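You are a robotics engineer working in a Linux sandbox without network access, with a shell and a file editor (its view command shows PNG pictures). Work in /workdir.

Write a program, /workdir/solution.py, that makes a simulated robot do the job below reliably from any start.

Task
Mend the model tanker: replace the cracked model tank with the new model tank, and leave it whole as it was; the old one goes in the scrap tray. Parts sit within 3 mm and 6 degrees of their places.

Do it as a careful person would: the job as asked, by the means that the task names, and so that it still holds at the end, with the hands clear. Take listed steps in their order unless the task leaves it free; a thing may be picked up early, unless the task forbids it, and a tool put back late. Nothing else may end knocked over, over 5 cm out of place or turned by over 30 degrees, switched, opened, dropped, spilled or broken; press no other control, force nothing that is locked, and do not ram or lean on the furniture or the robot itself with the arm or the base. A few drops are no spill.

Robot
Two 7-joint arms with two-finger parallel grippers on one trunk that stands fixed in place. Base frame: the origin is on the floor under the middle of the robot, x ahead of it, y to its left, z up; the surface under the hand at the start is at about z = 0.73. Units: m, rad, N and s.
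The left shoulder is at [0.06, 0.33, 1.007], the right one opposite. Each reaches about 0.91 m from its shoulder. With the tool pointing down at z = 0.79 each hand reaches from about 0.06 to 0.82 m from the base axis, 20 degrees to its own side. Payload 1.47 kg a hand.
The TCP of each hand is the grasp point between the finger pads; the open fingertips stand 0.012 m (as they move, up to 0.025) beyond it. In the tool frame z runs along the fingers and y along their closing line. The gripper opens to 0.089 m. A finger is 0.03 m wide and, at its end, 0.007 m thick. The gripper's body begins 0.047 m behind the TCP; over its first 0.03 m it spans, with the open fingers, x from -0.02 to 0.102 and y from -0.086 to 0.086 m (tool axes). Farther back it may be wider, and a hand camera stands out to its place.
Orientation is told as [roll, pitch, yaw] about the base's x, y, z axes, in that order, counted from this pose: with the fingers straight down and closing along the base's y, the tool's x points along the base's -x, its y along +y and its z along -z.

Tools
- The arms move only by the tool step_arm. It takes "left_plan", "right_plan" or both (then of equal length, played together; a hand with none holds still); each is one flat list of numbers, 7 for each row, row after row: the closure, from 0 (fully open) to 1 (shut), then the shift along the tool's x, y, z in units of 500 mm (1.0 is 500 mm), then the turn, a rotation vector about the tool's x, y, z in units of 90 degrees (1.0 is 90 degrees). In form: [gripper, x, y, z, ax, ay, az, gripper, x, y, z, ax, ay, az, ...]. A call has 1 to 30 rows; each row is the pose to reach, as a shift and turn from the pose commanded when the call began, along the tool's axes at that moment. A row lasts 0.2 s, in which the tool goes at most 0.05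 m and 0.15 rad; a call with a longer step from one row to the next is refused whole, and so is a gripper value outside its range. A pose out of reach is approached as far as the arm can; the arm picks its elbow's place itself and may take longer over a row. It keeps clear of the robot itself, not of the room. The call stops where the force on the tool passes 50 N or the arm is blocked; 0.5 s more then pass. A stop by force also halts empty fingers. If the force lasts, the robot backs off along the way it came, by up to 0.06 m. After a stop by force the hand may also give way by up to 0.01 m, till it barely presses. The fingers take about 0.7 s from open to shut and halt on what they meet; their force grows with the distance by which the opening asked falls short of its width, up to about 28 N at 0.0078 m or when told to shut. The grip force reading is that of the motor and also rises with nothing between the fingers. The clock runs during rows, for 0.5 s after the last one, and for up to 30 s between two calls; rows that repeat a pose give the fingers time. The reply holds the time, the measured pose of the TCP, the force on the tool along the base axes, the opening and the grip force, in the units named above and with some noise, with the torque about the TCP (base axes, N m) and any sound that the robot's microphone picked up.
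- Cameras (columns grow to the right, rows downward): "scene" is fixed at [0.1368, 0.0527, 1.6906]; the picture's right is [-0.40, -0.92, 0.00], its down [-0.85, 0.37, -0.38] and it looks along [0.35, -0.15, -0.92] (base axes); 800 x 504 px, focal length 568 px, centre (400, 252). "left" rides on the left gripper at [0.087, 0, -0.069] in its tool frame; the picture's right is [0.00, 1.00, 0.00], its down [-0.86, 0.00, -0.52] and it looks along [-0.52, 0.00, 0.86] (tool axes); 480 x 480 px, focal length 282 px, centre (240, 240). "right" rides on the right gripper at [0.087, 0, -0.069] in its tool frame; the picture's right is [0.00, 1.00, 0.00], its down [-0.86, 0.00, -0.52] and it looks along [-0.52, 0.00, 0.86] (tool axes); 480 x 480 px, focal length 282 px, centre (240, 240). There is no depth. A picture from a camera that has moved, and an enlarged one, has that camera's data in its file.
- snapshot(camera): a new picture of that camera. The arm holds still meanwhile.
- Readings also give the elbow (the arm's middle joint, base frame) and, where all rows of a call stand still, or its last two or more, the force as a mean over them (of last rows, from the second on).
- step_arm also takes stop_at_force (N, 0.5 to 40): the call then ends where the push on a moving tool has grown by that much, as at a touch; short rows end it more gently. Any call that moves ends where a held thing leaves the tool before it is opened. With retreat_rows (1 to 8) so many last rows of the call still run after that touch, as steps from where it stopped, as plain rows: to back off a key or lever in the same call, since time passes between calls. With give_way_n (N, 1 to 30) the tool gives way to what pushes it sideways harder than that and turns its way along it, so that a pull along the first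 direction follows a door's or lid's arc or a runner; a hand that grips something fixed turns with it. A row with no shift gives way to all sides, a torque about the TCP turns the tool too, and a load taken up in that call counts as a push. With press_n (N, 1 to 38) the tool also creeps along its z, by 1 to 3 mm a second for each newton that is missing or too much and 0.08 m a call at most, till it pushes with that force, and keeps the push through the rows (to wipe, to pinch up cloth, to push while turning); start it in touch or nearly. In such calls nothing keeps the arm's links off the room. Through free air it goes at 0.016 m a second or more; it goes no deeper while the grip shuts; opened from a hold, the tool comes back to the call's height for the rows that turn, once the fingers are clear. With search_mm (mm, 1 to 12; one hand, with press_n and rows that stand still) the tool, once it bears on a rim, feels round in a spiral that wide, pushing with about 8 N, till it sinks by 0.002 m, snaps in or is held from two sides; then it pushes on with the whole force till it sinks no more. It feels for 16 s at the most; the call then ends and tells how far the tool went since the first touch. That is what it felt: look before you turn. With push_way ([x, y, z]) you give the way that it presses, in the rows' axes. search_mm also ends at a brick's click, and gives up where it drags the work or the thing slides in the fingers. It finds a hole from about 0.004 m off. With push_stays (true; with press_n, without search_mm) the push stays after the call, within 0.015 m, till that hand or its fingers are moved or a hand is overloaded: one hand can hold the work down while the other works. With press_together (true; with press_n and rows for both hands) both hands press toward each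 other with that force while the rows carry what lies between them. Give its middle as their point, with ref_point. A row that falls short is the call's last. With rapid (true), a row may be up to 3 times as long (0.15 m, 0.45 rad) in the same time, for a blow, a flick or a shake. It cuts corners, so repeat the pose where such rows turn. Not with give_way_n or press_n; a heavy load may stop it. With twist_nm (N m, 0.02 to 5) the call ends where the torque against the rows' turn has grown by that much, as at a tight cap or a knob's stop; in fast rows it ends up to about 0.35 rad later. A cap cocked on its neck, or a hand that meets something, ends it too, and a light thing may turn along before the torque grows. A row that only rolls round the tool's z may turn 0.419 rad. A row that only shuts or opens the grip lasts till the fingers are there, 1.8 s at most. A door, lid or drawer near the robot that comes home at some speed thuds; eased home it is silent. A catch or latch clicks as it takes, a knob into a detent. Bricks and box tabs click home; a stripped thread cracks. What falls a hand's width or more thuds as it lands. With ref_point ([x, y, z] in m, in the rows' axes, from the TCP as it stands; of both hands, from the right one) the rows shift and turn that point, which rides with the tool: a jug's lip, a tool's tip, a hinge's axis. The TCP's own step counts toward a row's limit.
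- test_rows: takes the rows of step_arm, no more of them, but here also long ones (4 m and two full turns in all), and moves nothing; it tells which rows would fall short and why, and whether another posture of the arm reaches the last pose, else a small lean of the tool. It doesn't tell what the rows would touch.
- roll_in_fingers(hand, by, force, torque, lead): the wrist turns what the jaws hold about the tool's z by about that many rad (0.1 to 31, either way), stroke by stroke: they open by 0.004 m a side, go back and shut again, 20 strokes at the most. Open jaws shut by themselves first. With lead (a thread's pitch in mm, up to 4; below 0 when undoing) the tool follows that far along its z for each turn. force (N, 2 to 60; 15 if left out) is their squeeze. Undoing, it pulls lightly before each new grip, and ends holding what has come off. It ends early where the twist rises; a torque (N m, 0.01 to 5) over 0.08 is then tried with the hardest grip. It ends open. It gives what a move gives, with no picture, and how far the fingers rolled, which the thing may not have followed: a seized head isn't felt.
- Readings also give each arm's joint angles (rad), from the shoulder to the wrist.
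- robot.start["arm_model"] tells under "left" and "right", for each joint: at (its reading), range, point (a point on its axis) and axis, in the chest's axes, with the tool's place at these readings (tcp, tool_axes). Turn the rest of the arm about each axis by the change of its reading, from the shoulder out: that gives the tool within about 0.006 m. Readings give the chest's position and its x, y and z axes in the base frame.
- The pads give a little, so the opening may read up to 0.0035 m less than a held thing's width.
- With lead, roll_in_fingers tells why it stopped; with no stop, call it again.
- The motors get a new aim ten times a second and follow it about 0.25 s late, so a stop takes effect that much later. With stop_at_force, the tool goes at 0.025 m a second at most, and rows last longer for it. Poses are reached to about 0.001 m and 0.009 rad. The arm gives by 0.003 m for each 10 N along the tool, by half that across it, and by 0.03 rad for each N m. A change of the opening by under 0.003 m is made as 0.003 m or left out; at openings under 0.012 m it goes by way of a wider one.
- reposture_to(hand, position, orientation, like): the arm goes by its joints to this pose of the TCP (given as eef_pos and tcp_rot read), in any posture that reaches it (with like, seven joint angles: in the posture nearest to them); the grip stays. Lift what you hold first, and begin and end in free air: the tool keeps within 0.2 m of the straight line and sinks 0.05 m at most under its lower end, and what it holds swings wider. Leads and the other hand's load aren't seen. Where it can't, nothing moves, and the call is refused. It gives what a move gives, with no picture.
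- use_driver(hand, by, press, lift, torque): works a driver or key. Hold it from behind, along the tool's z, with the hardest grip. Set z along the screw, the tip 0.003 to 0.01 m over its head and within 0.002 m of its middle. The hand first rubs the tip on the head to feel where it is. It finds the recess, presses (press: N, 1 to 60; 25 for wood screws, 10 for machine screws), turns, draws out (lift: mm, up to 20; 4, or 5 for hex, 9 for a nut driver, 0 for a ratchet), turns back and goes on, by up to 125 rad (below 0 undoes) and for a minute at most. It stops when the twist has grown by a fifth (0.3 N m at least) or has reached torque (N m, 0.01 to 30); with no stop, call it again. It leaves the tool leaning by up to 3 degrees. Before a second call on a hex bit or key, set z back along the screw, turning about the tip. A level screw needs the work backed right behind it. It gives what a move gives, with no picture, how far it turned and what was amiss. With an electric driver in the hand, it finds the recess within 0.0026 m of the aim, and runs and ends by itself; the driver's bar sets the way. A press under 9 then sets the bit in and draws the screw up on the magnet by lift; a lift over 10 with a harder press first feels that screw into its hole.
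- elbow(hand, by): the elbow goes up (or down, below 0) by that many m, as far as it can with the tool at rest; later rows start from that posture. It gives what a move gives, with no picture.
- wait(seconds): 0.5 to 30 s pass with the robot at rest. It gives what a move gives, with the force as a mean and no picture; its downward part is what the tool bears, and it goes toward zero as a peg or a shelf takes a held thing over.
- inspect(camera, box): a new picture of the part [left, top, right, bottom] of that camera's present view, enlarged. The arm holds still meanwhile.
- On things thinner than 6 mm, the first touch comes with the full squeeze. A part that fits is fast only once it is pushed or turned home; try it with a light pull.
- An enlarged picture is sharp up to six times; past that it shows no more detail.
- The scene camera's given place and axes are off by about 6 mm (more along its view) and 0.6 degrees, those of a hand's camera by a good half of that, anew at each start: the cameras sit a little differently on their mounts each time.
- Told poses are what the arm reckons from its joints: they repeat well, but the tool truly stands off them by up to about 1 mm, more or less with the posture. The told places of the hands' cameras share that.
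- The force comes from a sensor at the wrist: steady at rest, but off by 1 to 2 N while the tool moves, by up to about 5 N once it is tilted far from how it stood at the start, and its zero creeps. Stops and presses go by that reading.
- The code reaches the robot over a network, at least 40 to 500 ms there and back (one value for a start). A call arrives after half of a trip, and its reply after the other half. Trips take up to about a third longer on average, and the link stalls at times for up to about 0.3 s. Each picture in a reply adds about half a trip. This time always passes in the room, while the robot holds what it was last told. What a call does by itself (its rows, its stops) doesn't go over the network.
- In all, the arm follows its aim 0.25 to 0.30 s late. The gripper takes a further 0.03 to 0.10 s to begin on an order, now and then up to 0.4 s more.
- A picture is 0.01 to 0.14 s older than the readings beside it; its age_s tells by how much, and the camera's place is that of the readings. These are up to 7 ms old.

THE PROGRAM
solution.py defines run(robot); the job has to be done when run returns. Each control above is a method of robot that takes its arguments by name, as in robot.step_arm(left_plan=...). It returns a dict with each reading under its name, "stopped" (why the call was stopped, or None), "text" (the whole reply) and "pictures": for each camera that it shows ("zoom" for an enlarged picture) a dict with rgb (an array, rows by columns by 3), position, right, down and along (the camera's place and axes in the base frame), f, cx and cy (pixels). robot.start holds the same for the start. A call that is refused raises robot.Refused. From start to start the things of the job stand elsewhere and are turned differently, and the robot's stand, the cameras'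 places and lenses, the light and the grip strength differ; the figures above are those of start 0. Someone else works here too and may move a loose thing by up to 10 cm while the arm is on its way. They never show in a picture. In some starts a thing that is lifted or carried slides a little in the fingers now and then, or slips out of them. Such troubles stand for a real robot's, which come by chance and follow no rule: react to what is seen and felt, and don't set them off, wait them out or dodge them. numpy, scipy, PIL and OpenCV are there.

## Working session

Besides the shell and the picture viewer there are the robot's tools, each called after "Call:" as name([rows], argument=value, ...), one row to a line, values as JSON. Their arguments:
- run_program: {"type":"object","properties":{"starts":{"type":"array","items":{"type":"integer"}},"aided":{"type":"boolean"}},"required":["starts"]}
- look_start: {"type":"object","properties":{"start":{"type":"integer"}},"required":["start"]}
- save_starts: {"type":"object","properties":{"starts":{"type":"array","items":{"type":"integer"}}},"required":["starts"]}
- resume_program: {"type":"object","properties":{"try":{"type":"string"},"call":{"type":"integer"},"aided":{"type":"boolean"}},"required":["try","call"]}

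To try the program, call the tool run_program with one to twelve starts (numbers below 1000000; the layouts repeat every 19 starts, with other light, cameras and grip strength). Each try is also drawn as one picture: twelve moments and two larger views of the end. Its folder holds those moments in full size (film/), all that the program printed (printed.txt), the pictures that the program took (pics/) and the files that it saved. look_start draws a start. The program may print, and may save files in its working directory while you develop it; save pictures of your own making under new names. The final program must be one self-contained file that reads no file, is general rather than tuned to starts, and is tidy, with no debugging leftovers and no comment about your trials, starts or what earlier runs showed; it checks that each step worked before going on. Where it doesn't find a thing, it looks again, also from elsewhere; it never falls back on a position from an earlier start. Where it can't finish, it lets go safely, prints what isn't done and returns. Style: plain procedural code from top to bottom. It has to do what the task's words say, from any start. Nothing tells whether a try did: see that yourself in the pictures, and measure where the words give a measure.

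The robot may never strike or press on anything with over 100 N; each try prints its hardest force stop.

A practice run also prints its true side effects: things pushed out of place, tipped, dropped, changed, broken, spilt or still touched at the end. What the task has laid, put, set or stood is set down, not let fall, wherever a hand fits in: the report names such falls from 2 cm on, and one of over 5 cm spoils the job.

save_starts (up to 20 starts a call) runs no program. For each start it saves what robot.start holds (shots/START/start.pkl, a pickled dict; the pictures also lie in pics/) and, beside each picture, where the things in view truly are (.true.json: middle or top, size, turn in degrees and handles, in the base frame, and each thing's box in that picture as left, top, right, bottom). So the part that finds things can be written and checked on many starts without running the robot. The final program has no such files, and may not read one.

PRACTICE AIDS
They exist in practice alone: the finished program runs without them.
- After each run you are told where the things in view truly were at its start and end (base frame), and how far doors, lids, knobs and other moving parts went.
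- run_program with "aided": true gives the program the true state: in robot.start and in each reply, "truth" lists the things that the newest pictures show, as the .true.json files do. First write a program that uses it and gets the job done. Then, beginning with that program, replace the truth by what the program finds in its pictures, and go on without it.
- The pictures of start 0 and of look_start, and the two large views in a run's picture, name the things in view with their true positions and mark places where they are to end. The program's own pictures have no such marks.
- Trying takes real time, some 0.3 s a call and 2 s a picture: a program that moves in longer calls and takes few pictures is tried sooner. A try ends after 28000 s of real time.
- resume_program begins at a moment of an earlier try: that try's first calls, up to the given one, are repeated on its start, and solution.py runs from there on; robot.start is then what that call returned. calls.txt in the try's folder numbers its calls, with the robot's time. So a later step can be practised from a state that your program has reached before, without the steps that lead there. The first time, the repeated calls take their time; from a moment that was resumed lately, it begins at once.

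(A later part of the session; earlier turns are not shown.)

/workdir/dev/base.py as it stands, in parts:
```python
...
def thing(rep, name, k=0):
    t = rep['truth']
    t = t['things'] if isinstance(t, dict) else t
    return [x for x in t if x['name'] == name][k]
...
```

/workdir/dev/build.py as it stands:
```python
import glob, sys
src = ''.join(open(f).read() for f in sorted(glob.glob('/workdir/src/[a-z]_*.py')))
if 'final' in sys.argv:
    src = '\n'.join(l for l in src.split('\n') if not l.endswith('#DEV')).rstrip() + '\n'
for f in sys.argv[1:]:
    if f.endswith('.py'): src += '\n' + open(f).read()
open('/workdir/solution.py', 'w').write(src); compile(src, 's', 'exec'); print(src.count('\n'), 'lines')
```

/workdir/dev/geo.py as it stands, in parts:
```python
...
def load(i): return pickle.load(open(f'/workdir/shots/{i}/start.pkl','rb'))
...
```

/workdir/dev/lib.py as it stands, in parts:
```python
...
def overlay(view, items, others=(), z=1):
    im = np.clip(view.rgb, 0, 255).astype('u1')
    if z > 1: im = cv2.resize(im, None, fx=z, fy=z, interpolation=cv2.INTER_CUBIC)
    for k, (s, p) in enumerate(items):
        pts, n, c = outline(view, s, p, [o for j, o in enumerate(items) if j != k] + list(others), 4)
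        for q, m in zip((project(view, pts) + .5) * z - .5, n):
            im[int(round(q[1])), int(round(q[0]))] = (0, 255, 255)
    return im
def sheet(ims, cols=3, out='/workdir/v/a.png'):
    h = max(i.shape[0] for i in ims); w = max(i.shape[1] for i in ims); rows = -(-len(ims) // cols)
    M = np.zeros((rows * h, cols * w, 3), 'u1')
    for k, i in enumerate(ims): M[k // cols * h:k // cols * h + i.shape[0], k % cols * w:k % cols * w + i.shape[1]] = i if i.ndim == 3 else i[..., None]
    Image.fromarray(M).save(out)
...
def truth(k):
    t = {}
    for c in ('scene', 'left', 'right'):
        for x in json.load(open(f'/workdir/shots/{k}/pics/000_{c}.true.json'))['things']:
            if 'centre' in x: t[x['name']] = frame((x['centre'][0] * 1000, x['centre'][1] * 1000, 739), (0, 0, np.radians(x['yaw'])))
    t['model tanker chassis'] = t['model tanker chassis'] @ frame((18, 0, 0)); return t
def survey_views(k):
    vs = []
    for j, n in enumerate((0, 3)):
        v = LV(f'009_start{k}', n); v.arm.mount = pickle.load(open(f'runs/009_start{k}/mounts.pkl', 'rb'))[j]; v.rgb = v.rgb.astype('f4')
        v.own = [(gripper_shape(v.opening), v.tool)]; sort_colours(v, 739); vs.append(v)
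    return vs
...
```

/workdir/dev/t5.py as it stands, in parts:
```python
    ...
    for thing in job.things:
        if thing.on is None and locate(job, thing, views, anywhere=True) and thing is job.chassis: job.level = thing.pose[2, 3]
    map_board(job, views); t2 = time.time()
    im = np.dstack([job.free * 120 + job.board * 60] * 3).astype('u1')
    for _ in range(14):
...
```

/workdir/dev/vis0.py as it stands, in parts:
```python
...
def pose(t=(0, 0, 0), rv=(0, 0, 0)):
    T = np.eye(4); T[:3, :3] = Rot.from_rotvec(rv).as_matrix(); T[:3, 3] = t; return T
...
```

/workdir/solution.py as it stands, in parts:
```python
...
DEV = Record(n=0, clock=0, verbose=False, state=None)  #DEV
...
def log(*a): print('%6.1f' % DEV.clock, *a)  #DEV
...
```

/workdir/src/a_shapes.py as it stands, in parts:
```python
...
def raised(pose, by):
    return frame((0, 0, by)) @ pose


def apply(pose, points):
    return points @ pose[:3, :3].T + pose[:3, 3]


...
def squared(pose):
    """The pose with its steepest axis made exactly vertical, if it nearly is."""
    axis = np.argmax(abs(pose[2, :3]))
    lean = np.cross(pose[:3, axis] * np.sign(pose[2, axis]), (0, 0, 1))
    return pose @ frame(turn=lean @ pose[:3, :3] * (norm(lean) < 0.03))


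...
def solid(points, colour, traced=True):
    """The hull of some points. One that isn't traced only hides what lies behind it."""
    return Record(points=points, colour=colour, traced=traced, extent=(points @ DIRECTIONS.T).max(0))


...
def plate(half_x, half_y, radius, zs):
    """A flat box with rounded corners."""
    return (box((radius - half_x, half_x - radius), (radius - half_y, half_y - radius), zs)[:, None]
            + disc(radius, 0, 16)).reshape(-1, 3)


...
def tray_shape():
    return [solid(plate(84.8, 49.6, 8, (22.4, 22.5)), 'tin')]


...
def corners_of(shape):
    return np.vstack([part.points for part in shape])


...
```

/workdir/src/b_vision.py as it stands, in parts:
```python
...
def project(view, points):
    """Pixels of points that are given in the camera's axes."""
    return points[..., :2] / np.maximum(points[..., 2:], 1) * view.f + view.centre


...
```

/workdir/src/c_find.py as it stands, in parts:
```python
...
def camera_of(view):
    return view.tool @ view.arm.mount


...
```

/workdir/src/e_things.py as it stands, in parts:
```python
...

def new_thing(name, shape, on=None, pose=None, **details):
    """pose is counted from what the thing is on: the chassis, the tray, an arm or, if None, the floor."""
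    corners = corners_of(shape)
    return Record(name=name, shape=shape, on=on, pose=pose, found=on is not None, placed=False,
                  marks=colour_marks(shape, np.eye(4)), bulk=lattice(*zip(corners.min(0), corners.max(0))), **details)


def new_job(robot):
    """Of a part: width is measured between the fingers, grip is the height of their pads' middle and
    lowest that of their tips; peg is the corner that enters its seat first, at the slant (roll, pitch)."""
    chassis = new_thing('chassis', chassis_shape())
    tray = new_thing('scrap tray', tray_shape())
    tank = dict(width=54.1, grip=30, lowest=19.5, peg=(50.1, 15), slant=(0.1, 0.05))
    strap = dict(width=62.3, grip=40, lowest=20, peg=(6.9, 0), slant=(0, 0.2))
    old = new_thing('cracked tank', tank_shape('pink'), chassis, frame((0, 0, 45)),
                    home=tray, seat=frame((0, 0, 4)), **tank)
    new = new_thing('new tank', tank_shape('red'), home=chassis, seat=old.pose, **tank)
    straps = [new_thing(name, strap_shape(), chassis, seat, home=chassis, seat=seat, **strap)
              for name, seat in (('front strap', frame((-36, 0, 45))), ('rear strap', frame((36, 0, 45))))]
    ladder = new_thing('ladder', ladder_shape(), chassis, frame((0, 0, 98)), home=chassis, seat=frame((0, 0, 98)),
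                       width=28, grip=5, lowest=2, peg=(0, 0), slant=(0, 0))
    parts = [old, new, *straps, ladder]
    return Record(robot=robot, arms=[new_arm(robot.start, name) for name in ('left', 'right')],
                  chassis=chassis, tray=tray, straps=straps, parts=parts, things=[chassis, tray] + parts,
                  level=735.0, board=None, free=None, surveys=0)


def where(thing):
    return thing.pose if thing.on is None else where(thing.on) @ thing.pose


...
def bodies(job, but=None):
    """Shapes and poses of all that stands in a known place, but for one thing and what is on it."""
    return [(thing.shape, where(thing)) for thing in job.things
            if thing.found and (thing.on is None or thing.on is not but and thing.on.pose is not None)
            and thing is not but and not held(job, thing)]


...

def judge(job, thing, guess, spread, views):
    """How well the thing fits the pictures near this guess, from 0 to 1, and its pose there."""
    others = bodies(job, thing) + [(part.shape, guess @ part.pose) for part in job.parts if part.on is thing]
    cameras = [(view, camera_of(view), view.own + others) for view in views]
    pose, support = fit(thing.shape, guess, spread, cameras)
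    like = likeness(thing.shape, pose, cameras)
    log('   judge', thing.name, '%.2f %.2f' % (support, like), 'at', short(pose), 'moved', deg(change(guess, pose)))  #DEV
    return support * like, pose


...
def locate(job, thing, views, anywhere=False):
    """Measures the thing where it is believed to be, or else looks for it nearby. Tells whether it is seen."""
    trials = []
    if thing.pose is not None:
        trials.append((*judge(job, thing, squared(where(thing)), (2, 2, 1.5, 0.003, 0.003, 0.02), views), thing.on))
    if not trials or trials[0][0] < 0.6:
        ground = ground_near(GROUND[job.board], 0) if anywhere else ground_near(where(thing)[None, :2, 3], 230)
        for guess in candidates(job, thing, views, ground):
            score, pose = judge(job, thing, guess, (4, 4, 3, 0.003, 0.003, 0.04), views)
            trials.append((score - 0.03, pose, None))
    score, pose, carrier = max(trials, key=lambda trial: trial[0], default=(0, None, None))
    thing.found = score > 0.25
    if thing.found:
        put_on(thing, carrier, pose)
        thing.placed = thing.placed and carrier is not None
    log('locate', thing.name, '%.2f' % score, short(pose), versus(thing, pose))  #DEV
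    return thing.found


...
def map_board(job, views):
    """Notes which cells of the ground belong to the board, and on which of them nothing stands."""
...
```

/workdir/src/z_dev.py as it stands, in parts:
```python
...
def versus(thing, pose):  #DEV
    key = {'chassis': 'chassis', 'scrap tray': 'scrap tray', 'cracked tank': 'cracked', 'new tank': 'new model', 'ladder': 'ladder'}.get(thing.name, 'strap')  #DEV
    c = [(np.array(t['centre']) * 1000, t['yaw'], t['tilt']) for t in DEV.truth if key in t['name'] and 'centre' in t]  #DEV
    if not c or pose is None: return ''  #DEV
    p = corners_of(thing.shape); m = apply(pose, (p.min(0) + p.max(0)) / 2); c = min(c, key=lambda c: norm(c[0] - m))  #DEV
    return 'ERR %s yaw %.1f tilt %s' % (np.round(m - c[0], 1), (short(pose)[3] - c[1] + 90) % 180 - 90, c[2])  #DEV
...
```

```bash
cd /workdir; cat > dev/t6.py <<'E'
exec(open('/workdir/dev/lib.py').read())
ims = []
DEV.file = open('/tmp/log.txt', 'w')
for k in range(12):
    st = pickle.load(open(f'shots/{k}/start.pkl', 'rb')); t0 = time.time()
    job = new_job(Record(start=st)); views = survey_views(k); t1 = time.time()
    DEV.truth = [x for c in ('scene', 'left', 'right') for x in json.load(open(f'/workdir/shots/{k}/pics/000_{c}.true.json'))['things']]
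    map_board(job, views)
    c = job.chassis; locate(job, c, views, True); print(k, versus(c, c.pose), end=' -> ')
    for i in range(2):
        s, c.pose = judge(job, c, c.pose, (2, 3, 5, .003, .003, .01), views); print('%.2f' % s, versus(c, c.pose), end=' ')
    job.level = c.pose[2, 3]; t = job.tray; locate(job, t, views, True); print(versus(t, t.pose))
    for v in views:
        P = inv(camera_of(v)) @ truth(k)['scrap tray']; q = project(v, P[:3, 3]).astype(int)
        if 0 < q[0] < 480 and 0 < q[1] < 400:
            im = np.pad(overlay(v, [(t.shape, P)], z=2), ((200, 200), (200, 200), (0, 0))); ims.append(im[2 * q[1] + 50:2 * q[1] + 350, 2 * q[0] + 80:2 * q[0] + 320])
sheet(ims, 8)
E
python dev/t6.py
```

```text
0 ERR [-1.1 -1.8 -1.6] yaw -0.1 tilt 0 -> 0.46 ERR [-1.  -1.8 -1.5] yaw -0.1 tilt 0 0.46 ERR [-1.1 -1.9 -1.6] yaw -0.1 tilt 0 ERR [-1.   1.2  5.5] yaw -0.1 tilt 0
1 ERR [ 2.2  4.  -3.8] yaw -0.4 tilt 0 -> 0.46 ERR [ 1.9  2.9 -2.1] yaw -0.5 tilt 0 0.55 ERR [ 0.5 -0.7  3.1] yaw -0.5 tilt 0 ERR [-0.2  2.2 14.9] yaw 0.4 tilt 0
2 ERR [-0.3 -2.6 -0.3] yaw 0.0 tilt 0 -> 0.58 ERR [-0.3 -2.5  0.1] yaw 0.0 tilt 0 0.59 ERR [-0.3 -2.5  0. ] yaw 0.0 tilt 0 ERR [ 0.7 -7.9  7.7] yaw 0.3 tilt 0
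3 ERR [-1.5 -1.  -2.1] yaw 0.2 tilt 0 -> 0.49 ERR [-1.1 -0.4 -0.4] yaw 0.2 tilt 0 0.50 ERR [-0.8  0.1  0.7] yaw 0.2 tilt 0 ERR [-1.3  0.3 12.6] yaw 0.0 tilt 0
4 ERR [-0.  -1.6  0.4] yaw -0.2 tilt 0 -> 0.55 ERR [ 0.  -1.6  0.5] yaw -0.2 tilt 0 0.55 ERR [ 0.  -1.6  0.4] yaw -0.2 tilt 0 ERR [ 0.1 -0.1 13.9] yaw 0.2 tilt 0
5 ERR [-0.1 -2.1  0.1] yaw 0.0 tilt 0 -> 0.58 ERR [ 0.  -2.   1.1] yaw 0.0 tilt 0 0.59 ERR [ 0.1 -2.   1.2] yaw 0.0 tilt 0 ERR [ 0.9  1.8 13.8] yaw 0.0 tilt 0
6 ERR [-0.8 -2.9 -1.5] yaw -0.2 tilt 0 -> 0.46 ERR [-0.9 -2.   1.8] yaw -0.1 tilt 0 0.42 ERR [-1.4 -0.9  5. ] yaw 0.0 tilt 0 ERR [-0.2  3.2 15.4] yaw -0.1 tilt 0
7 ERR [ 0.1  1.8 -2.5] yaw 0.1 tilt 0 -> 0.45 ERR [ 0.   1.7 -2.3] yaw 0.1 tilt 0 0.46 ERR [-0.   1.7 -2.4] yaw 0.1 tilt 0 ERR [-0.9  0.5  4.7] yaw 0.5 tilt 0
8 ERR [-1.2  1.4 -2.7] yaw -0.5 tilt 0 -> 0.54 ERR [-1.1  1.3 -2.7] yaw -0.5 tilt 0 0.56 ERR [-1.2  1.3 -2.6] yaw -0.5 tilt 0 ERR [ 1.2 -0.5  4.4] yaw -0.1 tilt 0
9 ERR [ 1.4  7.  -4.3] yaw 0.1 tilt 0 -> 0.51 ERR [ 1.4  7.1 -4.3] yaw 0.1 tilt 0 0.52 ERR [ 1.4  7.1 -4.3] yaw 0.1 tilt 0 ERR [3.9 2.2 3.8] yaw 0.5 tilt 0
10 ERR [-0.9 -1.9 -2.4] yaw 0.0 tilt 0 -> 0.63 ERR [-0.9 -1.9 -2.2] yaw 0.0 tilt 0 0.63 ERR [-0.9 -1.9 -2.2] yaw 0.0 tilt 0 ERR [-1.5 -1.7  8.1] yaw -0.6 tilt 0
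11 ERR [-0.5 -1.8 -1.1] yaw -0.1 tilt 0 -> 0.56 ERR [-0.5 -1.7 -0.9] yaw -0.1 tilt 0 0.56 ERR [-0.5 -1.8 -1. ] yaw -0.2 tilt 0 ERR [ 2.1 -0.6  6.2] yaw 0.0 tilt 0
```

View /workdir/v/a.png

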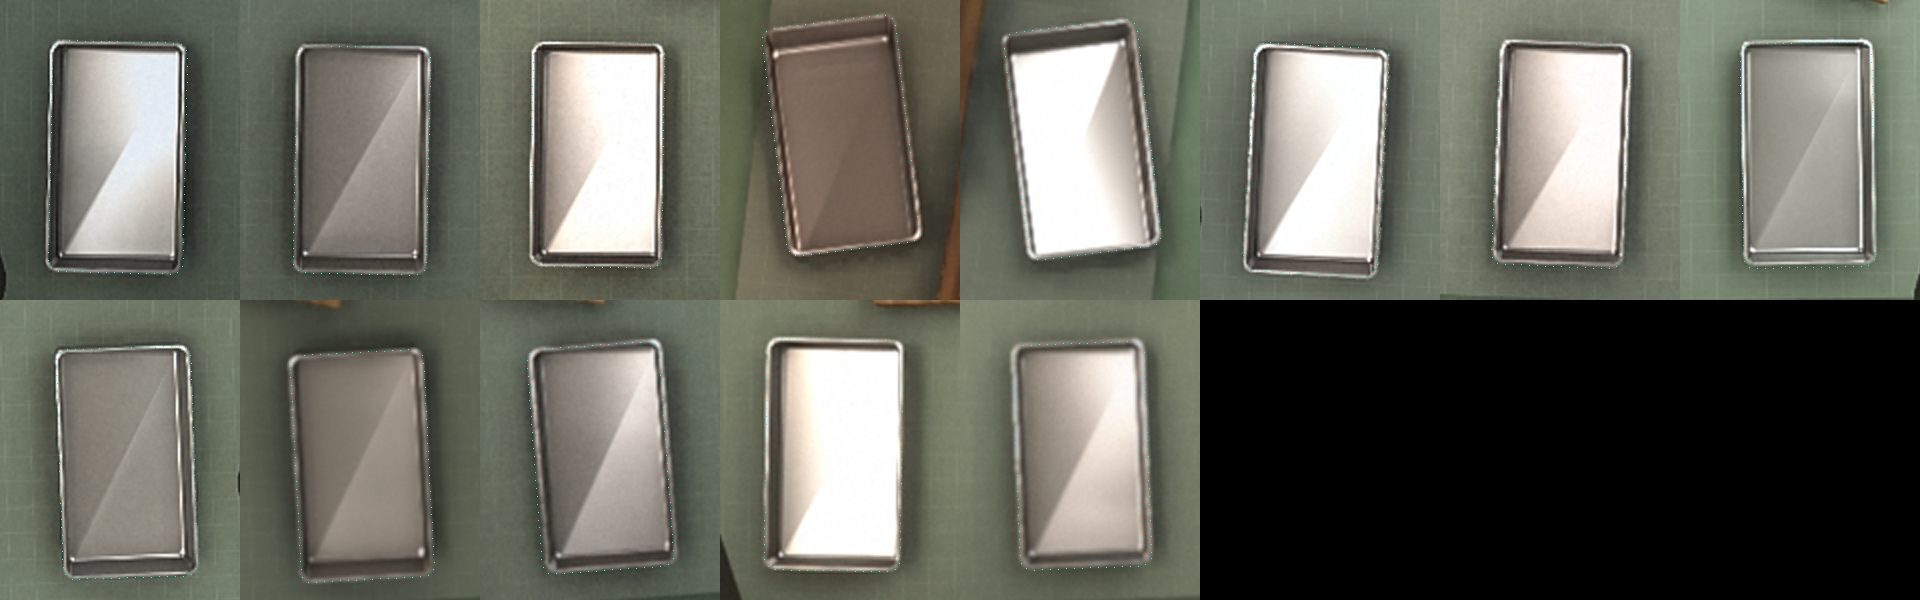

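```bash
cd /workdir; python - <<'E'
def rep(f, *pairs):
    s = open(f).read()
    for a, b in zip(pairs[::2], pairs[1::2]):
        assert s.count(a) == 1, (a, s.count(a))
        s = s.replace(a, b)
    open(f, 'w').write(s)
open('dev/ed.py','w').write('''def rep(f, *pairs):
    f = '/workdir/src/' + f; s = open(f).read()
    for a, b in zip(pairs[::2], pairs[1::2]):
        assert s.count(a) == 1, (a, s.count(a))
        s = s.replace(a, b)
    open(f, 'w').write(s)
''')
rep('src/a_shapes.py', "return [solid(plate(84.8, 49.6, 8, (22.4, 22.5)), 'tin')]", "return [solid(plate(84.8, 49.6, 8, (22.4, 22.5)), 'tin'), solid(plate(80, 45, 6, (0, 4)), 'tin', traced=False)]")
rep('src/e_things.py', "level=735.0", "level=TABLE + BOARD",
 "def new_thing(", "TABLE, BOARD = 730.0, 9.0\n\n\ndef new_thing(",
 "def judge(", '''def grounded(job, thing, pose):
    """The pose let down, or raised, onto the board."""
    return raised(pose, job.level - apply(pose, corners_of(thing.shape))[:, 2].min())


def judge(''',
 "        trials.append((*judge(job, thing, squared(where(thing)), (2, 2, 1.5, 0.003, 0.003, 0.02), views), thing.on))",
 "        guess = where(thing) if thing.on else grounded(job, thing, squared(thing.pose))\n        trials.append((*judge(job, thing, guess, (2, 2, 1.2, 0.003, 0.003, 0.02), views), thing.on))",
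 "(4, 4, 3, 0.003, 0.003, 0.04)", "(5, 4, 1.5, 0.003, 0.003, 0.04)",
 "        thing.placed = thing.placed and carrier is not None\n", "        thing.placed = thing.placed and carrier is not None\n        if thing is job.chassis:\n            job.level += (pose[2, 3] - job.level) / 4\n")
rep('src/g_hands.py', '''        if thing.on is None and locate(job, thing, views, anywhere=True) and thing is job.chassis:
            job.level = thing.pose[2, 3]
''', '''        if thing.on is None:
            locate(job, thing, views, anywhere=True)
''')
E
python dev/t5.py; grep -E "locate|FAIL" /tmp/log.txt | cut -c8-150 | awk '{print $2,$3,$4}' >/dev/null;  grep -E "locate|FAIL" /tmp/log.txt | sed 's/\[[^]]*\] ERR//' | cut -c15- | paste - - - ; python dev/build.py
```

```text
chassis 0.46  [-1.7  0.   1.6] yaw 1.0 tilt 0	scrap tray 0.88  [-1.4  0.6  1.5] yaw 0.1 tilt 0	new tank 0.79  [-0.  -0.1  1.4] yaw -0.1 tilt 0
chassis 0.50  [ 0.4 -0.7  2.8] yaw -0.4 tilt 0	scrap tray 0.95  [-0.2  1.9  2.6] yaw 0.4 tilt 0	new tank 0.86  [-0.6 -1.8  2.5] yaw -0.2 tilt 0
chassis 0.56  [-0.3 -2.4  0.2] yaw 0.1 tilt 0	scrap tray 0.64  [ 0.7 -7.7 -1.8] yaw 0.2 tilt 0	new tank 0.89  [-0.1 -0.4  0.3] yaw 0.0 tilt 0
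chassis 0.47  [-0.8  0.   0.6] yaw 0.1 tilt 0	scrap tray 0.88  [-1.3  0.3  1.1] yaw 0.0 tilt 0	new tank 0.74  [-1.3 -0.2  1.6] yaw 0.3 tilt 0
chassis 0.52  [-0.  -1.6  0.5] yaw -0.2 tilt 0	scrap tray 0.86  [-0.2 -0.6  0.9] yaw 0.1 tilt 0	new tank 0.82  [-0.2 -0.4 -0. ] yaw 0.4 tilt 0
chassis 0.54  [-0.1 -2.   0.7] yaw 0.0 tilt 0	scrap tray 0.84  [0.9 1.6 0.9] yaw 0.0 tilt 0	new tank 0.62  [0.1 0.4 3. ] yaw 0.4 tilt 0
chassis 0.44  [-0.8 -2.   1.5] yaw -0.1 tilt 0	scrap tray 0.94  [0.2 2.8 1.4] yaw -0.1 tilt 0	new tank 0.53  [-0.3 -1.9  0.8] yaw -0.5 tilt 2
chassis 0.40  [-0.3  0.7 -0.5] yaw 0.1 tilt 0	scrap tray 0.91  [-0.3  0.9 -0.4] yaw 0.5 tilt 0	new tank 0.70  [ 0.3 -2.6 -0.4] yaw -0.3 tilt 0
chassis 0.64  [-1.3 -0.5  1.6] yaw -0.3 tilt 0	scrap tray 0.86  [-0.8  1.2  1.6] yaw -0.1 tilt 0	new tank 0.63  [-1.4 -0.5  2.2] yaw -0.4 tilt 0
chassis 0.50  [ 1.3  3.9 -0.2] yaw 0.0 tilt 0	scrap tray 0.80  [ 4.2 -0.5 -2.5] yaw 0.3 tilt 0	new tank 0.77  [ 0.3  0.  -0. ] yaw 0.6 tilt 0
chassis 0.57  [-0.6  0.   1.1] yaw -0.1 tilt 0	scrap tray 0.85  [-0.6  0.7  0.4] yaw -0.6 tilt 0	new tank 0.79  [-0.8  0.4  1.2] yaw 0.8 tilt 0
chassis 0.53  [-0.5 -1.6 -0.4] yaw -0.1 tilt 0	scrap tray 0.73  [ 1.9 -0.4 -2.9] yaw -0.1 tilt 0	new tank 0.87  [ 0.4  0.8 -0.5] yaw 0.2 tilt 0
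1161 lines
```

Call:
run_program(starts=[13], aided=true)

```text
start 13: the program ran to its end; ended at 149 s after 96 calls; force stops 0; side effects: tank strap is still touched; picture: runs/012_start13/film.png
truly, at the start (base frame, m): model tanker chassis middle [0.542, -0.014, 0.79], turned -91.0 degrees; new model tank middle [0.52, 0.2, 0.765], turned 61.0 degrees; tanker ladder middle [0.542, -0.032, 0.842], turned -91.0 degrees; model tank strap middle [0.542, 0.004, 0.814], turned -91.0 degrees; model tank strap middle [0.542, -0.068, 0.814], turned -91.0 degrees; cracked model tank middle [0.542, -0.032, 0.81], turned -91.0 degrees; scrap tin top [0.51, -0.303, 0.743], turned -92.0 degrees; scrap tray middle [0.51, -0.303, 0.751], turned -92.0 degrees; tanker project board middle [0.53, -0.044, 0.739], turned -92.0 degrees
truly, at the end (base frame, m): model tanker chassis middle [0.458, 0.059, 0.789], turned -5.0 degrees; new model tank middle [0.52, 0.2, 0.765], turned 61.0 degrees; tanker ladder middle [0.632, -0.194, 0.744], turned -91.0 degrees; model tank strap middle [0.5, -0.31, 1.04], turned 135.0 degrees; model tank strap middle [0.399, -0.081, 0.746], turned -170.0 degrees; cracked model tank middle [0.44, -0.023, 0.766], turned -6.0 degrees; scrap tin top [0.51, -0.303, 0.743], turned -92.0 degrees; scrap tray middle [0.51, -0.303, 0.751], turned -92.0 degrees; tanker project board middle [0.53, -0.044, 0.739], turned -92.0 degrees
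Trouble: the front strap found no firm place to stand
Trouble: the front strap found no firm place to stand
Trouble: the front strap found no firm place to stand
Trouble: the front strap found no firm place to stand
Trouble: the front strap found no firm place to stand
Trouble: the front strap found no firm place to stand
Trouble: the front strap found no firm place to stand
Trouble: the front strap found no firm place to stand
Not in place: cracked tank, new tank, front strap, rear strap, ladder
```

```bash
cd /workdir; head -90 runs/012_start13/log.txt | cut -c1-210
```

```text
   2.6       c1 left [ 520.7  219.4 1080. ] off [ 0.6 -0.5 -0.2] F [0.2, -0.3, 0.1] open 88.9 elb 0.3189  
   4.9       c2 left [ 560.5  230.  1080.6] off [0.5 0.  0.6] F [0.2, -0.2, 0.9] open 88.9 elb 0.328  
   4.9 view 0 c3
   4.9 calibrate left [-2.04  1.26  8.97 -0.46 -0.01  0.27] 0.99
   8.3       c6 right [ 520. -220. 1080.] off [-0.1  0.1 -0.2] F [-0.1, 0.1, 0.0] open 88.9 elb -0.3191  
  10.6       c7 right [ 559.9 -229.9 1080.2] off [-0.1  0.1  0.2] F [-0.6, 0.0, 0.0] open 88.9 elb -0.329  
  10.6 view 1 c8
  10.6 calibrate right [ 2.9   0.86 -2.94  0.28 -0.24 -0.38] 0.98
  10.6 view 2 c11
  10.6 view 3 c12
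  10.6    judge chassis 0.71 0.83 at [541.9 -32.5 739.9 -90.4   0. ] moved [-1.54 -2.15  0.91 -0.01  0.04 -0.42]
  10.6    judge chassis 0.28 0.54 at [558.6 -29.4 739.3 -81.6   0. ] moved [-0.86 -1.27  0.29  0.01  0.   -1.56]
  10.6    judge chassis 0.46 0.43 at [545.  178.1 740.1  88.7   0. ] moved [ 0.11 -0.99  1.05  0.01  0.02 -1.33]
  10.6 locate chassis 0.56 [541.9 -32.5 739.9 -90.4   0. ] ERR [-0.  -0.5  1.3] yaw 0.6 tilt 0
  10.6    judge scrap tray 0.81 0.98 at [ 510.5 -302.7  740.6   87.5    0. ] moved [3.13 1.79 1.35 0.01 0.02 2.46]
  10.6    judge scrap tray 0.45 0.94 at [ 511.6 -298.6  739.4  -94.     0. ] moved [ 8.59  0.4   0.16 -0.   -0.01  1.  ]
  10.6    judge scrap tray 0.38 0.88 at [ 505.1 -301.5  739.1  -99.8    0. ] moved [ 2.6   5.64 -0.11 -0.   -0.    0.2 ]
  10.6    judge scrap tray 0.52 0.78 at [ 509.6 -325.1  739.6   86.4    0. ] moved [-2.97 -1.85  0.35  0.01  0.01  1.38]
  10.6 locate scrap tray 0.76 [ 510.5 -302.7  740.6   87.5    0. ] ERR [0.5 0.3 0.8] yaw -0.5 tilt 0
  10.6    judge new tank 0.87 0.96 at [520.5 198.7 739.5  60.4   0. ] moved [ 0.83 -0.09  0.27 -0.01 -0.    0.39]
  10.6    judge new tank 0.40 0.74 at [512.8 185.  739.3  60.7   0. ] moved [-0.47 -1.17  0.1  -0.   -0.    0.69]
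  10.6    judge new tank 0.36 0.78 at [ 527.6  211.9  739.1 -119.7    0. ] moved [-1.42 -1.32 -0.14 -0.   -0.    0.25]
  10.6    judge new tank 0.30 0.59 at [505.2 172.7 739.1  60.1   0. ] moved [-0.48 -1.67 -0.11  0.   -0.    0.15]
  10.6 locate new tank 0.80 [520.5 198.7 739.5  60.4   0. ] ERR [ 0.5 -1.3  1.2] yaw -0.6 tilt 0
  10.6 ==== ladder False
  10.6 plan ladder 7.1 right tilt 0.00 cam -1.0 to [ 632.  -194.   739.2  -90.4    0. ] None stretch [517, 516]
  17.9       c13 left [ 329.9  400.3 1057.2] off [-0.1  0.3  0.2] F [0.3, 0.4, 0.2] open 88.9 elb 0.2841  
  20.6       c14 right [542.6 -34.4 924.9] off [ 0.7 -1.9  0.2] F [-0.3, 0.2, 0.1] open 46.0 elb -0.2551  
  20.6 view 4 c15
  20.6    judge chassis 0.89 0.93 at [541.8 -31.4 739.  -90.5   0.1] moved [-1.01 -0.06 -0.21 -0.02  0.08 -0.04]
  20.6 locate chassis 0.83 [541.8 -31.4 739.  -90.5   0.1] ERR [-0.   0.5  0.4] yaw 0.5 tilt 0
  20.6    judge ladder 0.94 0.97 at [541.8 -31.5 837.3 -90.5   0.1] moved [-0.13  0.    0.31 -0.01 -0.01 -0.04]
  20.6 locate ladder 0.91 [541.8 -31.5 837.3 -90.5   0.1] ERR [-0.2  0.5  0.2] yaw 0.5 tilt 0
  22.8       c16 right [541.4 -31.4 908.7] off [-0.5  0.1 -0.4] F [0.0, -0.2, 0.0] open 46.0 elb -0.2519  
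  25.5       c17 right [541.7 -31.7 863.7] off [-0.2 -0.2 -0.4] F [-0.1, -0.1, 0.2] open 46.0 elb -0.2459  
  26.6       c18 right [541.7 -31.5 863.9] off [-0.2 -0.  -0.2] F [-0.3, -0.3, 0.2] open 28.1 elb -0.245  
  28.8       c19 right [541.8 -31.4 873.2] off [-0.1  0.1  0.1] F [0.0, 0.0, -0.3] open 28.1 elb -0.2469  
  30.5       c20 right [541.7 -31.9 924. ] off [-0.2 -0.4 -0.1] F [0.1, 0.1, -0.3] open 28.1 elb -0.2542  
  30.5 view 5 c21
  30.5 hold ladder [0.78, 0.79, 0.79] [ 0.46  0.02 -1.02 -0.   -0.06 -0.03]
  30.5 plan ladder 7.1 right tilt 0.00 cam -1.0 to [ 632.  -194.   739.2  -90.5    0. ] None stretch [540, 517]
  33.6       c22 right [ 632.7 -193.1  826.7] off [ 0.7  0.5 -0.1] F [-0.3, -0.2, -0.2] open 28.1 elb -0.284  
  33.6 view 6 c23
  33.6 hold ladder [0.88, 0.88, 0.88] [-0.05 -0.05  0.08  0.01  0.06 -0.04]
  37.2       c24 right [ 632.7 -193.8  771.5] off [ 0.6 -0.2 -0.2] F [-0.5, 0.1, -0.2] open 28.1 elb -0.276  
  39.5       c25 right [ 632.6 -193.8  765.5] off [ 0.5 -0.2  4.8] F [0.0, -0.1, 0.4] open 28.1 elb -0.2759  stopped in row 8 (right hand): touch
  39.5 stand True dz -1.2
  40.6       c26 right [ 632.6 -193.8  765.4] off [ 0.   0.  -0.1] F [-0.2, 0.0, 0.2] open 46.0 elb -0.2759  
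  42.2       c27 right [ 632.4 -193.   824.8] off [-0.2  0.8 -0.7] F [0.1, 0.0, -0.1] open 46.0 elb -0.282  
  42.2 view 7 c28
  42.2    judge ladder 0.93 0.91 at [ 632.2 -194.   738.8  -90.5    0. ] moved [-0.13 -0.29 -0.39 -0.01  0.03 -0.08]
  42.2 locate ladder 0.85 [ 632.2 -194.   738.8  -90.5    0. ] ERR [-0.8  0.  -0.3] yaw 0.5 tilt 0
  42.2 parked ladder None
  42.2 ==== rear strap False
  42.2 plan rear strap 6.6 right tilt 0.00 cam -1.0 to [440.  -74.  739.2  -0.5   0. ] None stretch [491, 392]
  44.9       c29 right [541.  -67.4 892.8] off [-0.5  0.2 -0.5] F [-0.1, -0.1, 0.1] open 80.1 elb -0.265  
  44.9 view 8 c30
  44.9    judge chassis 0.82 0.95 at [542.1 -32.1 738.1 -90.5   0.1] moved [ 0.68  0.28 -1.04  0.02 -0.05 -0.01]
  44.9 locate chassis 0.78 [542.1 -32.1 738.1 -90.5   0.1] ERR [ 0.2 -0.1 -0.5] yaw 0.5 tilt 0
  44.9    judge rear strap 0.72 0.45 at [541.8 -68.5 783.3 -90.6   0. ] moved [ 0.4   0.04  0.15  0.    0.01 -0.18]
  44.9    judge rear strap 0.06 0.23 at [ 686.1  -35.8  739.  -155.     0. ] moved [-2.82 -1.13  0.07  0.   -0.    0.03]
  44.9    judge rear strap 0.18 0.29 at [ 686.8  -18.1  739.2 -164.2    0. ] moved [-7.56 -2.03  0.26  0.01 -0.01  0.75]
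  44.9    judge rear strap 0.13 0.30 at [ 696.2  -47.7  739.1 -149.9    0. ] moved [-4.75  0.11  0.22 -0.   -0.01  0.12]
  44.9 locate rear strap 0.32 [541.8 -68.5 783.3 -90.6   0. ] ERR [-0.2 -0.5 -1. ] yaw 0.4 tilt 0
  46.5       c31 right [542.1 -68.3 878.1] off [0.3 0.2 0.4] F [-0.4, -0.2, -0.1] open 80.1 elb -0.2631  
  49.2       c32 right [542.1 -68.2 832.5] off [ 0.3  0.3 -0.2] F [-0.1, 0.0, 0.2] open 80.1 elb -0.2559  
  51.1       c33 right [541.8 -68.1 832.7] off [0.  0.4 0. ] F [0.3, 0.0, 0.5] open 62.4 elb -0.256  
  53.2       c34 right [542.2 -68.7 841.1] off [ 0.4 -0.2 -0.6] F [-0.2, -0.1, 0.1] open 62.4 elb -0.258 ['heard: pop'] 
  54.9       c35 right [541.6 -68.4 892.7] off [-0.2  0.1  0. ] F [-0.1, 0.0, -0.1] open 62.4 elb -0.266  
  54.9 view 9 c36
  54.9 hold rear strap [0.83, 0.85, 0.82] [-0.49 -0.   -0.47 -0.01  0.07  0.01]
  54.9 plan rear strap 6.6 right tilt 0.00 cam -1.0 to [440.  -74.  738.9 179.5   0. ] None stretch [510, 392]
  59.3       c37 right [440.2 -74.2 848. ] off [ 0.3 -0.2 -0.8] F [-0.2, 0.1, -0.4] open 62.4 elb -0.2801  
  59.3 view 10 c38
  59.3 hold rear strap [0.87, 0.87, 0.63] [-0.06 -0.06  0.14  0.01 -0.01 -0.01]
  62.9       c39 right [440.4 -74.1 793.4] off [ 0.5 -0.  -0.2] F [-0.1, -0.2, 0.1] open 62.4 elb -0.2581  
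  65.2       c40 right [441.1 -73.8 787.7] off [1.2 0.3 5.1] F [0.0, -0.1, 0.4] open 62.4 elb -0.2561  stopped in row 8 (right hand): touch
  65.2 stand True dz -0.9
  66.5       c41 right [441.  -73.8 787.6] off [-0.1  0.  -0.1] F [-0.2, -0.2, 0.3] open 80.3 elb -0.2561  
  68.0       c42 right [439.8 -74.2 847.9] off [-1.3 -0.4  0.2] F [-0.3, -0.2, -0.1] open 80.3 elb -0.278  
  68.0 view 11 c43
  68.0    judge rear strap 0.76 0.68 at [441.  -73.6 738.5 179.8   0. ] moved [ 0.21 -0.09 -0.38  0.01 -0.01  0.08]
  68.0    judge rear strap 0.50 0.68 at [ 440.8  -73.4  738.9 -177.4    0. ] moved [ 3.16 -0.92 -0.01 -0.01  0.01 -2.41]
  68.0    judge rear strap 0.22 0.56 at [439.9 -64.2 738.6 176.3   0. ] moved [ 3.57  6.51 -0.3   0.    0.    1.32]
  68.0    judge rear strap 0.29 0.50 at [440.1 -84.2 738.8 175.7   0. ] moved [ 4.35 -5.44 -0.14 -0.    0.    0.7 ]
  68.0 locate rear strap 0.52 [441.  -73.6 738.5 179.8   0. ] ERR [ 0.1  0.4 -0.8] yaw -0.2 tilt 0
  68.0 parked rear strap None
  68.0 ==== front strap False
  68.0 plan front strap 6.7 right tilt 0.00 cam 1.0 to [440.   70.  738.9 179.5   0. ] None stretch [528, 484]
  72.3       c44 right [543.3   3.3 891.6] off [ 1.  -0.6 -0.9] F [-0.1, -0.2, 0.2] open 80.3 elb -0.2141  
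```

View /workdir/runs/012_start13/film.png

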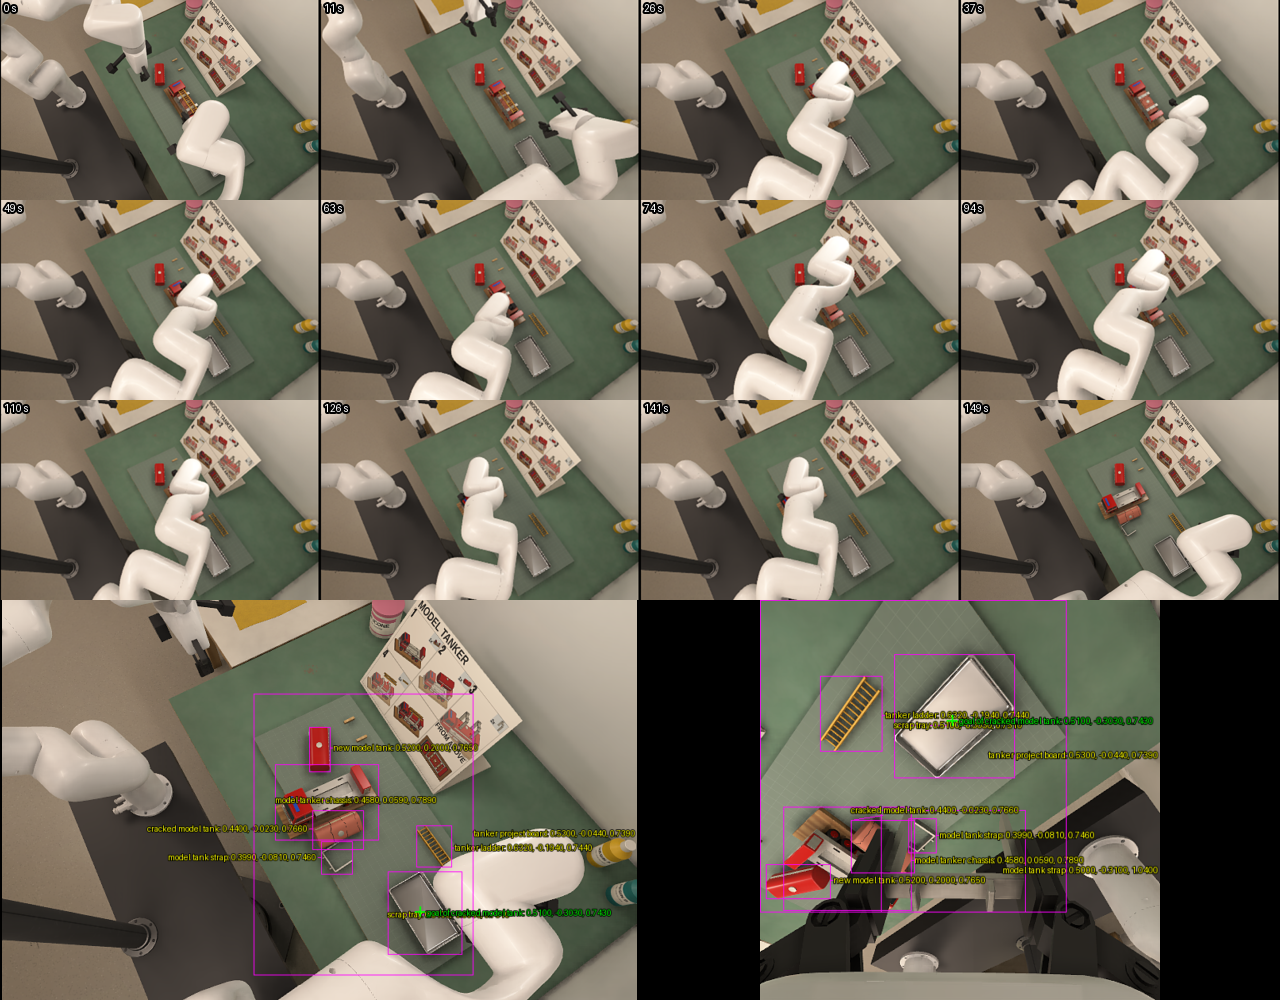

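```bash
cd /workdir; sed -n 91,125p runs/012_start13/log.txt | cut -c1-210; cat > dev/show.py <<'E'
exec(open('/workdir/dev/lib.py').read())
run = sys.argv[1]; ims = []
for n in sys.argv[2:]:
    v, j = pickle.load(open(f'/workdir/runs/{run}/view{int(n):03d}.pkl', 'rb'))
    eye = inv(camera_of(v)) if v.arm.mount is not None else None
    items = [(s, eye @ p) for s, p in bodies(j) + v.own[1:]] if eye is not None else []
    im = overlay(v, items, [(s, eye @ p) for s, p in v.own[:1]]) if items else v.rgb.copy()
    cv2.putText(im, n, (5, 470), 0, .7, (255, 0, 255), 2); ims.append(im)
sheet(ims, min(4, len(ims)))
E
python dev/show.py 012_start13 12 13 14 15
```

```text
  72.3 view 12 c45
  72.3    judge chassis 0.81 0.90 at [541.8 -32.  738.2 -90.5   0.1] moved [-0.16 -0.28 -0.71  0.02  0.05  0.01]
  72.3 locate chassis 0.73 [541.8 -32.  738.2 -90.5   0.1] ERR [-0.1 -0.  -0.4] yaw -0.5 tilt 0
  72.3    judge front strap 0.66 0.30 at [542.1   3.9 783.2 -90.6   0.1] moved [ 0.09  0.01 -0.02 -0.    0.   -0.14]
  72.3    judge front strap 0.13 0.47 at [691.1 -16.5 738.8 -25.4   0. ] moved [ 3.82 -0.97  0.07  0.    0.   -0.43]
  72.3    judge front strap 0.08 0.50 at [695.8   1.1 739.  -25.    0. ] moved [ 3.87  0.77  0.27 -0.    0.    0.02]
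  72.3    judge front strap 0.13 0.44 at [690.7 -31.9 739.2 -14.7   0. ] moved [ 6.95 -0.08  0.48 -0.    0.01  0.35]
  72.3 locate front strap 0.20 [542.1   3.9 783.2 -90.6   0.1] ERR [-0.9 -0.1 -1.1] yaw -0.6 tilt 0
  74.3       c46 right [542.4   3.5 961.9] off [-0.  -0.4 -0.3] F [-0.1, -0.1, 0.2] open 80.3 elb -0.2251  
  74.3 view 13 c47
  74.3    judge chassis 0.83 0.87 at [541.8 -31.7 738.3 -90.4   0.1] moved [-0.3  -0.01 -0.48 -0.04  0.03  0.05]
  74.3 locate chassis 0.72 [541.8 -31.7 738.3 -90.4   0.1] ERR [-0.   0.3 -0.3] yaw -0.4 tilt 0
  74.3    judge front strap 0.76 0.66 at [542.2   4.8 783.2 -90.5   0.1] moved [-0.45  0.14 -0.11 -0.01 -0.01 -0.13]
  74.3 locate front strap 0.50 [542.2   4.8 783.2 -90.5   0.1] ERR [-0.7  0.7 -1.1] yaw -0.5 tilt 0
  74.3 plan front strap 6.7 right tilt 0.00 cam 1.0 to [440.   70.  738.6 179.6   0. ] None stretch [528, 484]
  76.3       c48 right [542.4   4.5 892.5] off [ 0.1 -0.2 -0. ] F [-0.3, -0.2, 0.2] open 80.3 elb -0.215  
  76.3 view 14 c49
  76.3    judge chassis 0.82 0.89 at [541.8 -31.7 738.3 -90.4   0.1] moved [-0.    0.   -0.35  0.01  0.06 -0.02]
  76.3 locate chassis 0.74 [541.8 -31.7 738.3 -90.4   0.1] ERR [-0.1  0.3 -0.3] yaw -0.4 tilt 0
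  76.3    judge front strap 0.64 0.29 at [542.    4.6 783.  -90.7   0. ] moved [ 0.17 -0.16 -0.15  0.   -0.   -0.14]
  76.3    judge front strap 0.08 0.48 at [691.  -14.8 738.8 -24.8   0. ] moved [ 3.    0.55  0.22 -0.    0.    0.18]
  76.3    judge front strap 0.10 0.51 at [696.1   1.2 738.8 -24.7   0. ] moved [ 4.07  1.03  0.3  -0.    0.01  0.28]
  76.3    judge front strap 0.05 0.45 at [692.1 -32.7 739.1 -15.    0. ] moved [ 8.48 -0.49  0.58  0.    0.01  0.05]
  76.3 locate front strap 0.19 [542.    4.6 783.  -90.7   0. ] ERR [-1.   0.5 -1.3] yaw -0.7 tilt 0
  78.4       c50 right [542.2   4.  962.7] off [-0.1 -0.8  0.4] F [0.1, -0.1, 0.2] open 80.3 elb -0.225  
  78.4 view 15 c51
  78.4    judge chassis 0.78 0.86 at [541.7 -31.6 738.3 -90.4   0.1] moved [-0.06 -0.12 -0.19 -0.04  0.03  0.03]
  78.4 locate chassis 0.67 [541.7 -31.6 738.3 -90.4   0.1] ERR [-0.2  0.4 -0.3] yaw -0.4 tilt 0
  78.4    judge front strap 0.73 0.69 at [542.1   5.1 783.2 -90.7   0.1] moved [-0.29 -0.02 -0.07 -0.   -0.   -0.15]
  78.4 locate front strap 0.51 [542.1   5.1 783.2 -90.7   0.1] ERR [-0.9  1.1 -1.1] yaw -0.7 tilt 0
  78.4 plan front strap 6.7 right tilt 0.00 cam -1.0 to [440.   70.  738.5  -0.4   0. ] None stretch [528, 484]
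  84.6       c52 right [543.    4.6 894.9] off [ 0.9 -0.5 -0.4] F [-0.2, -0.4, 0.1] open 80.3 elb -0.2471  
  85.6       c53 right [542.4   4.3 891.7] off [ 0.3 -0.8 -0.8] F [0.0, -0.1, 0.1] open 80.3 elb -0.249  
  85.6 view 16 c54
  85.6    judge chassis 0.87 0.86 at [541.9 -31.6 738.7 -90.5   0.1] moved [-0.02  0.21  0.24  0.   -0.07 -0.07]
```

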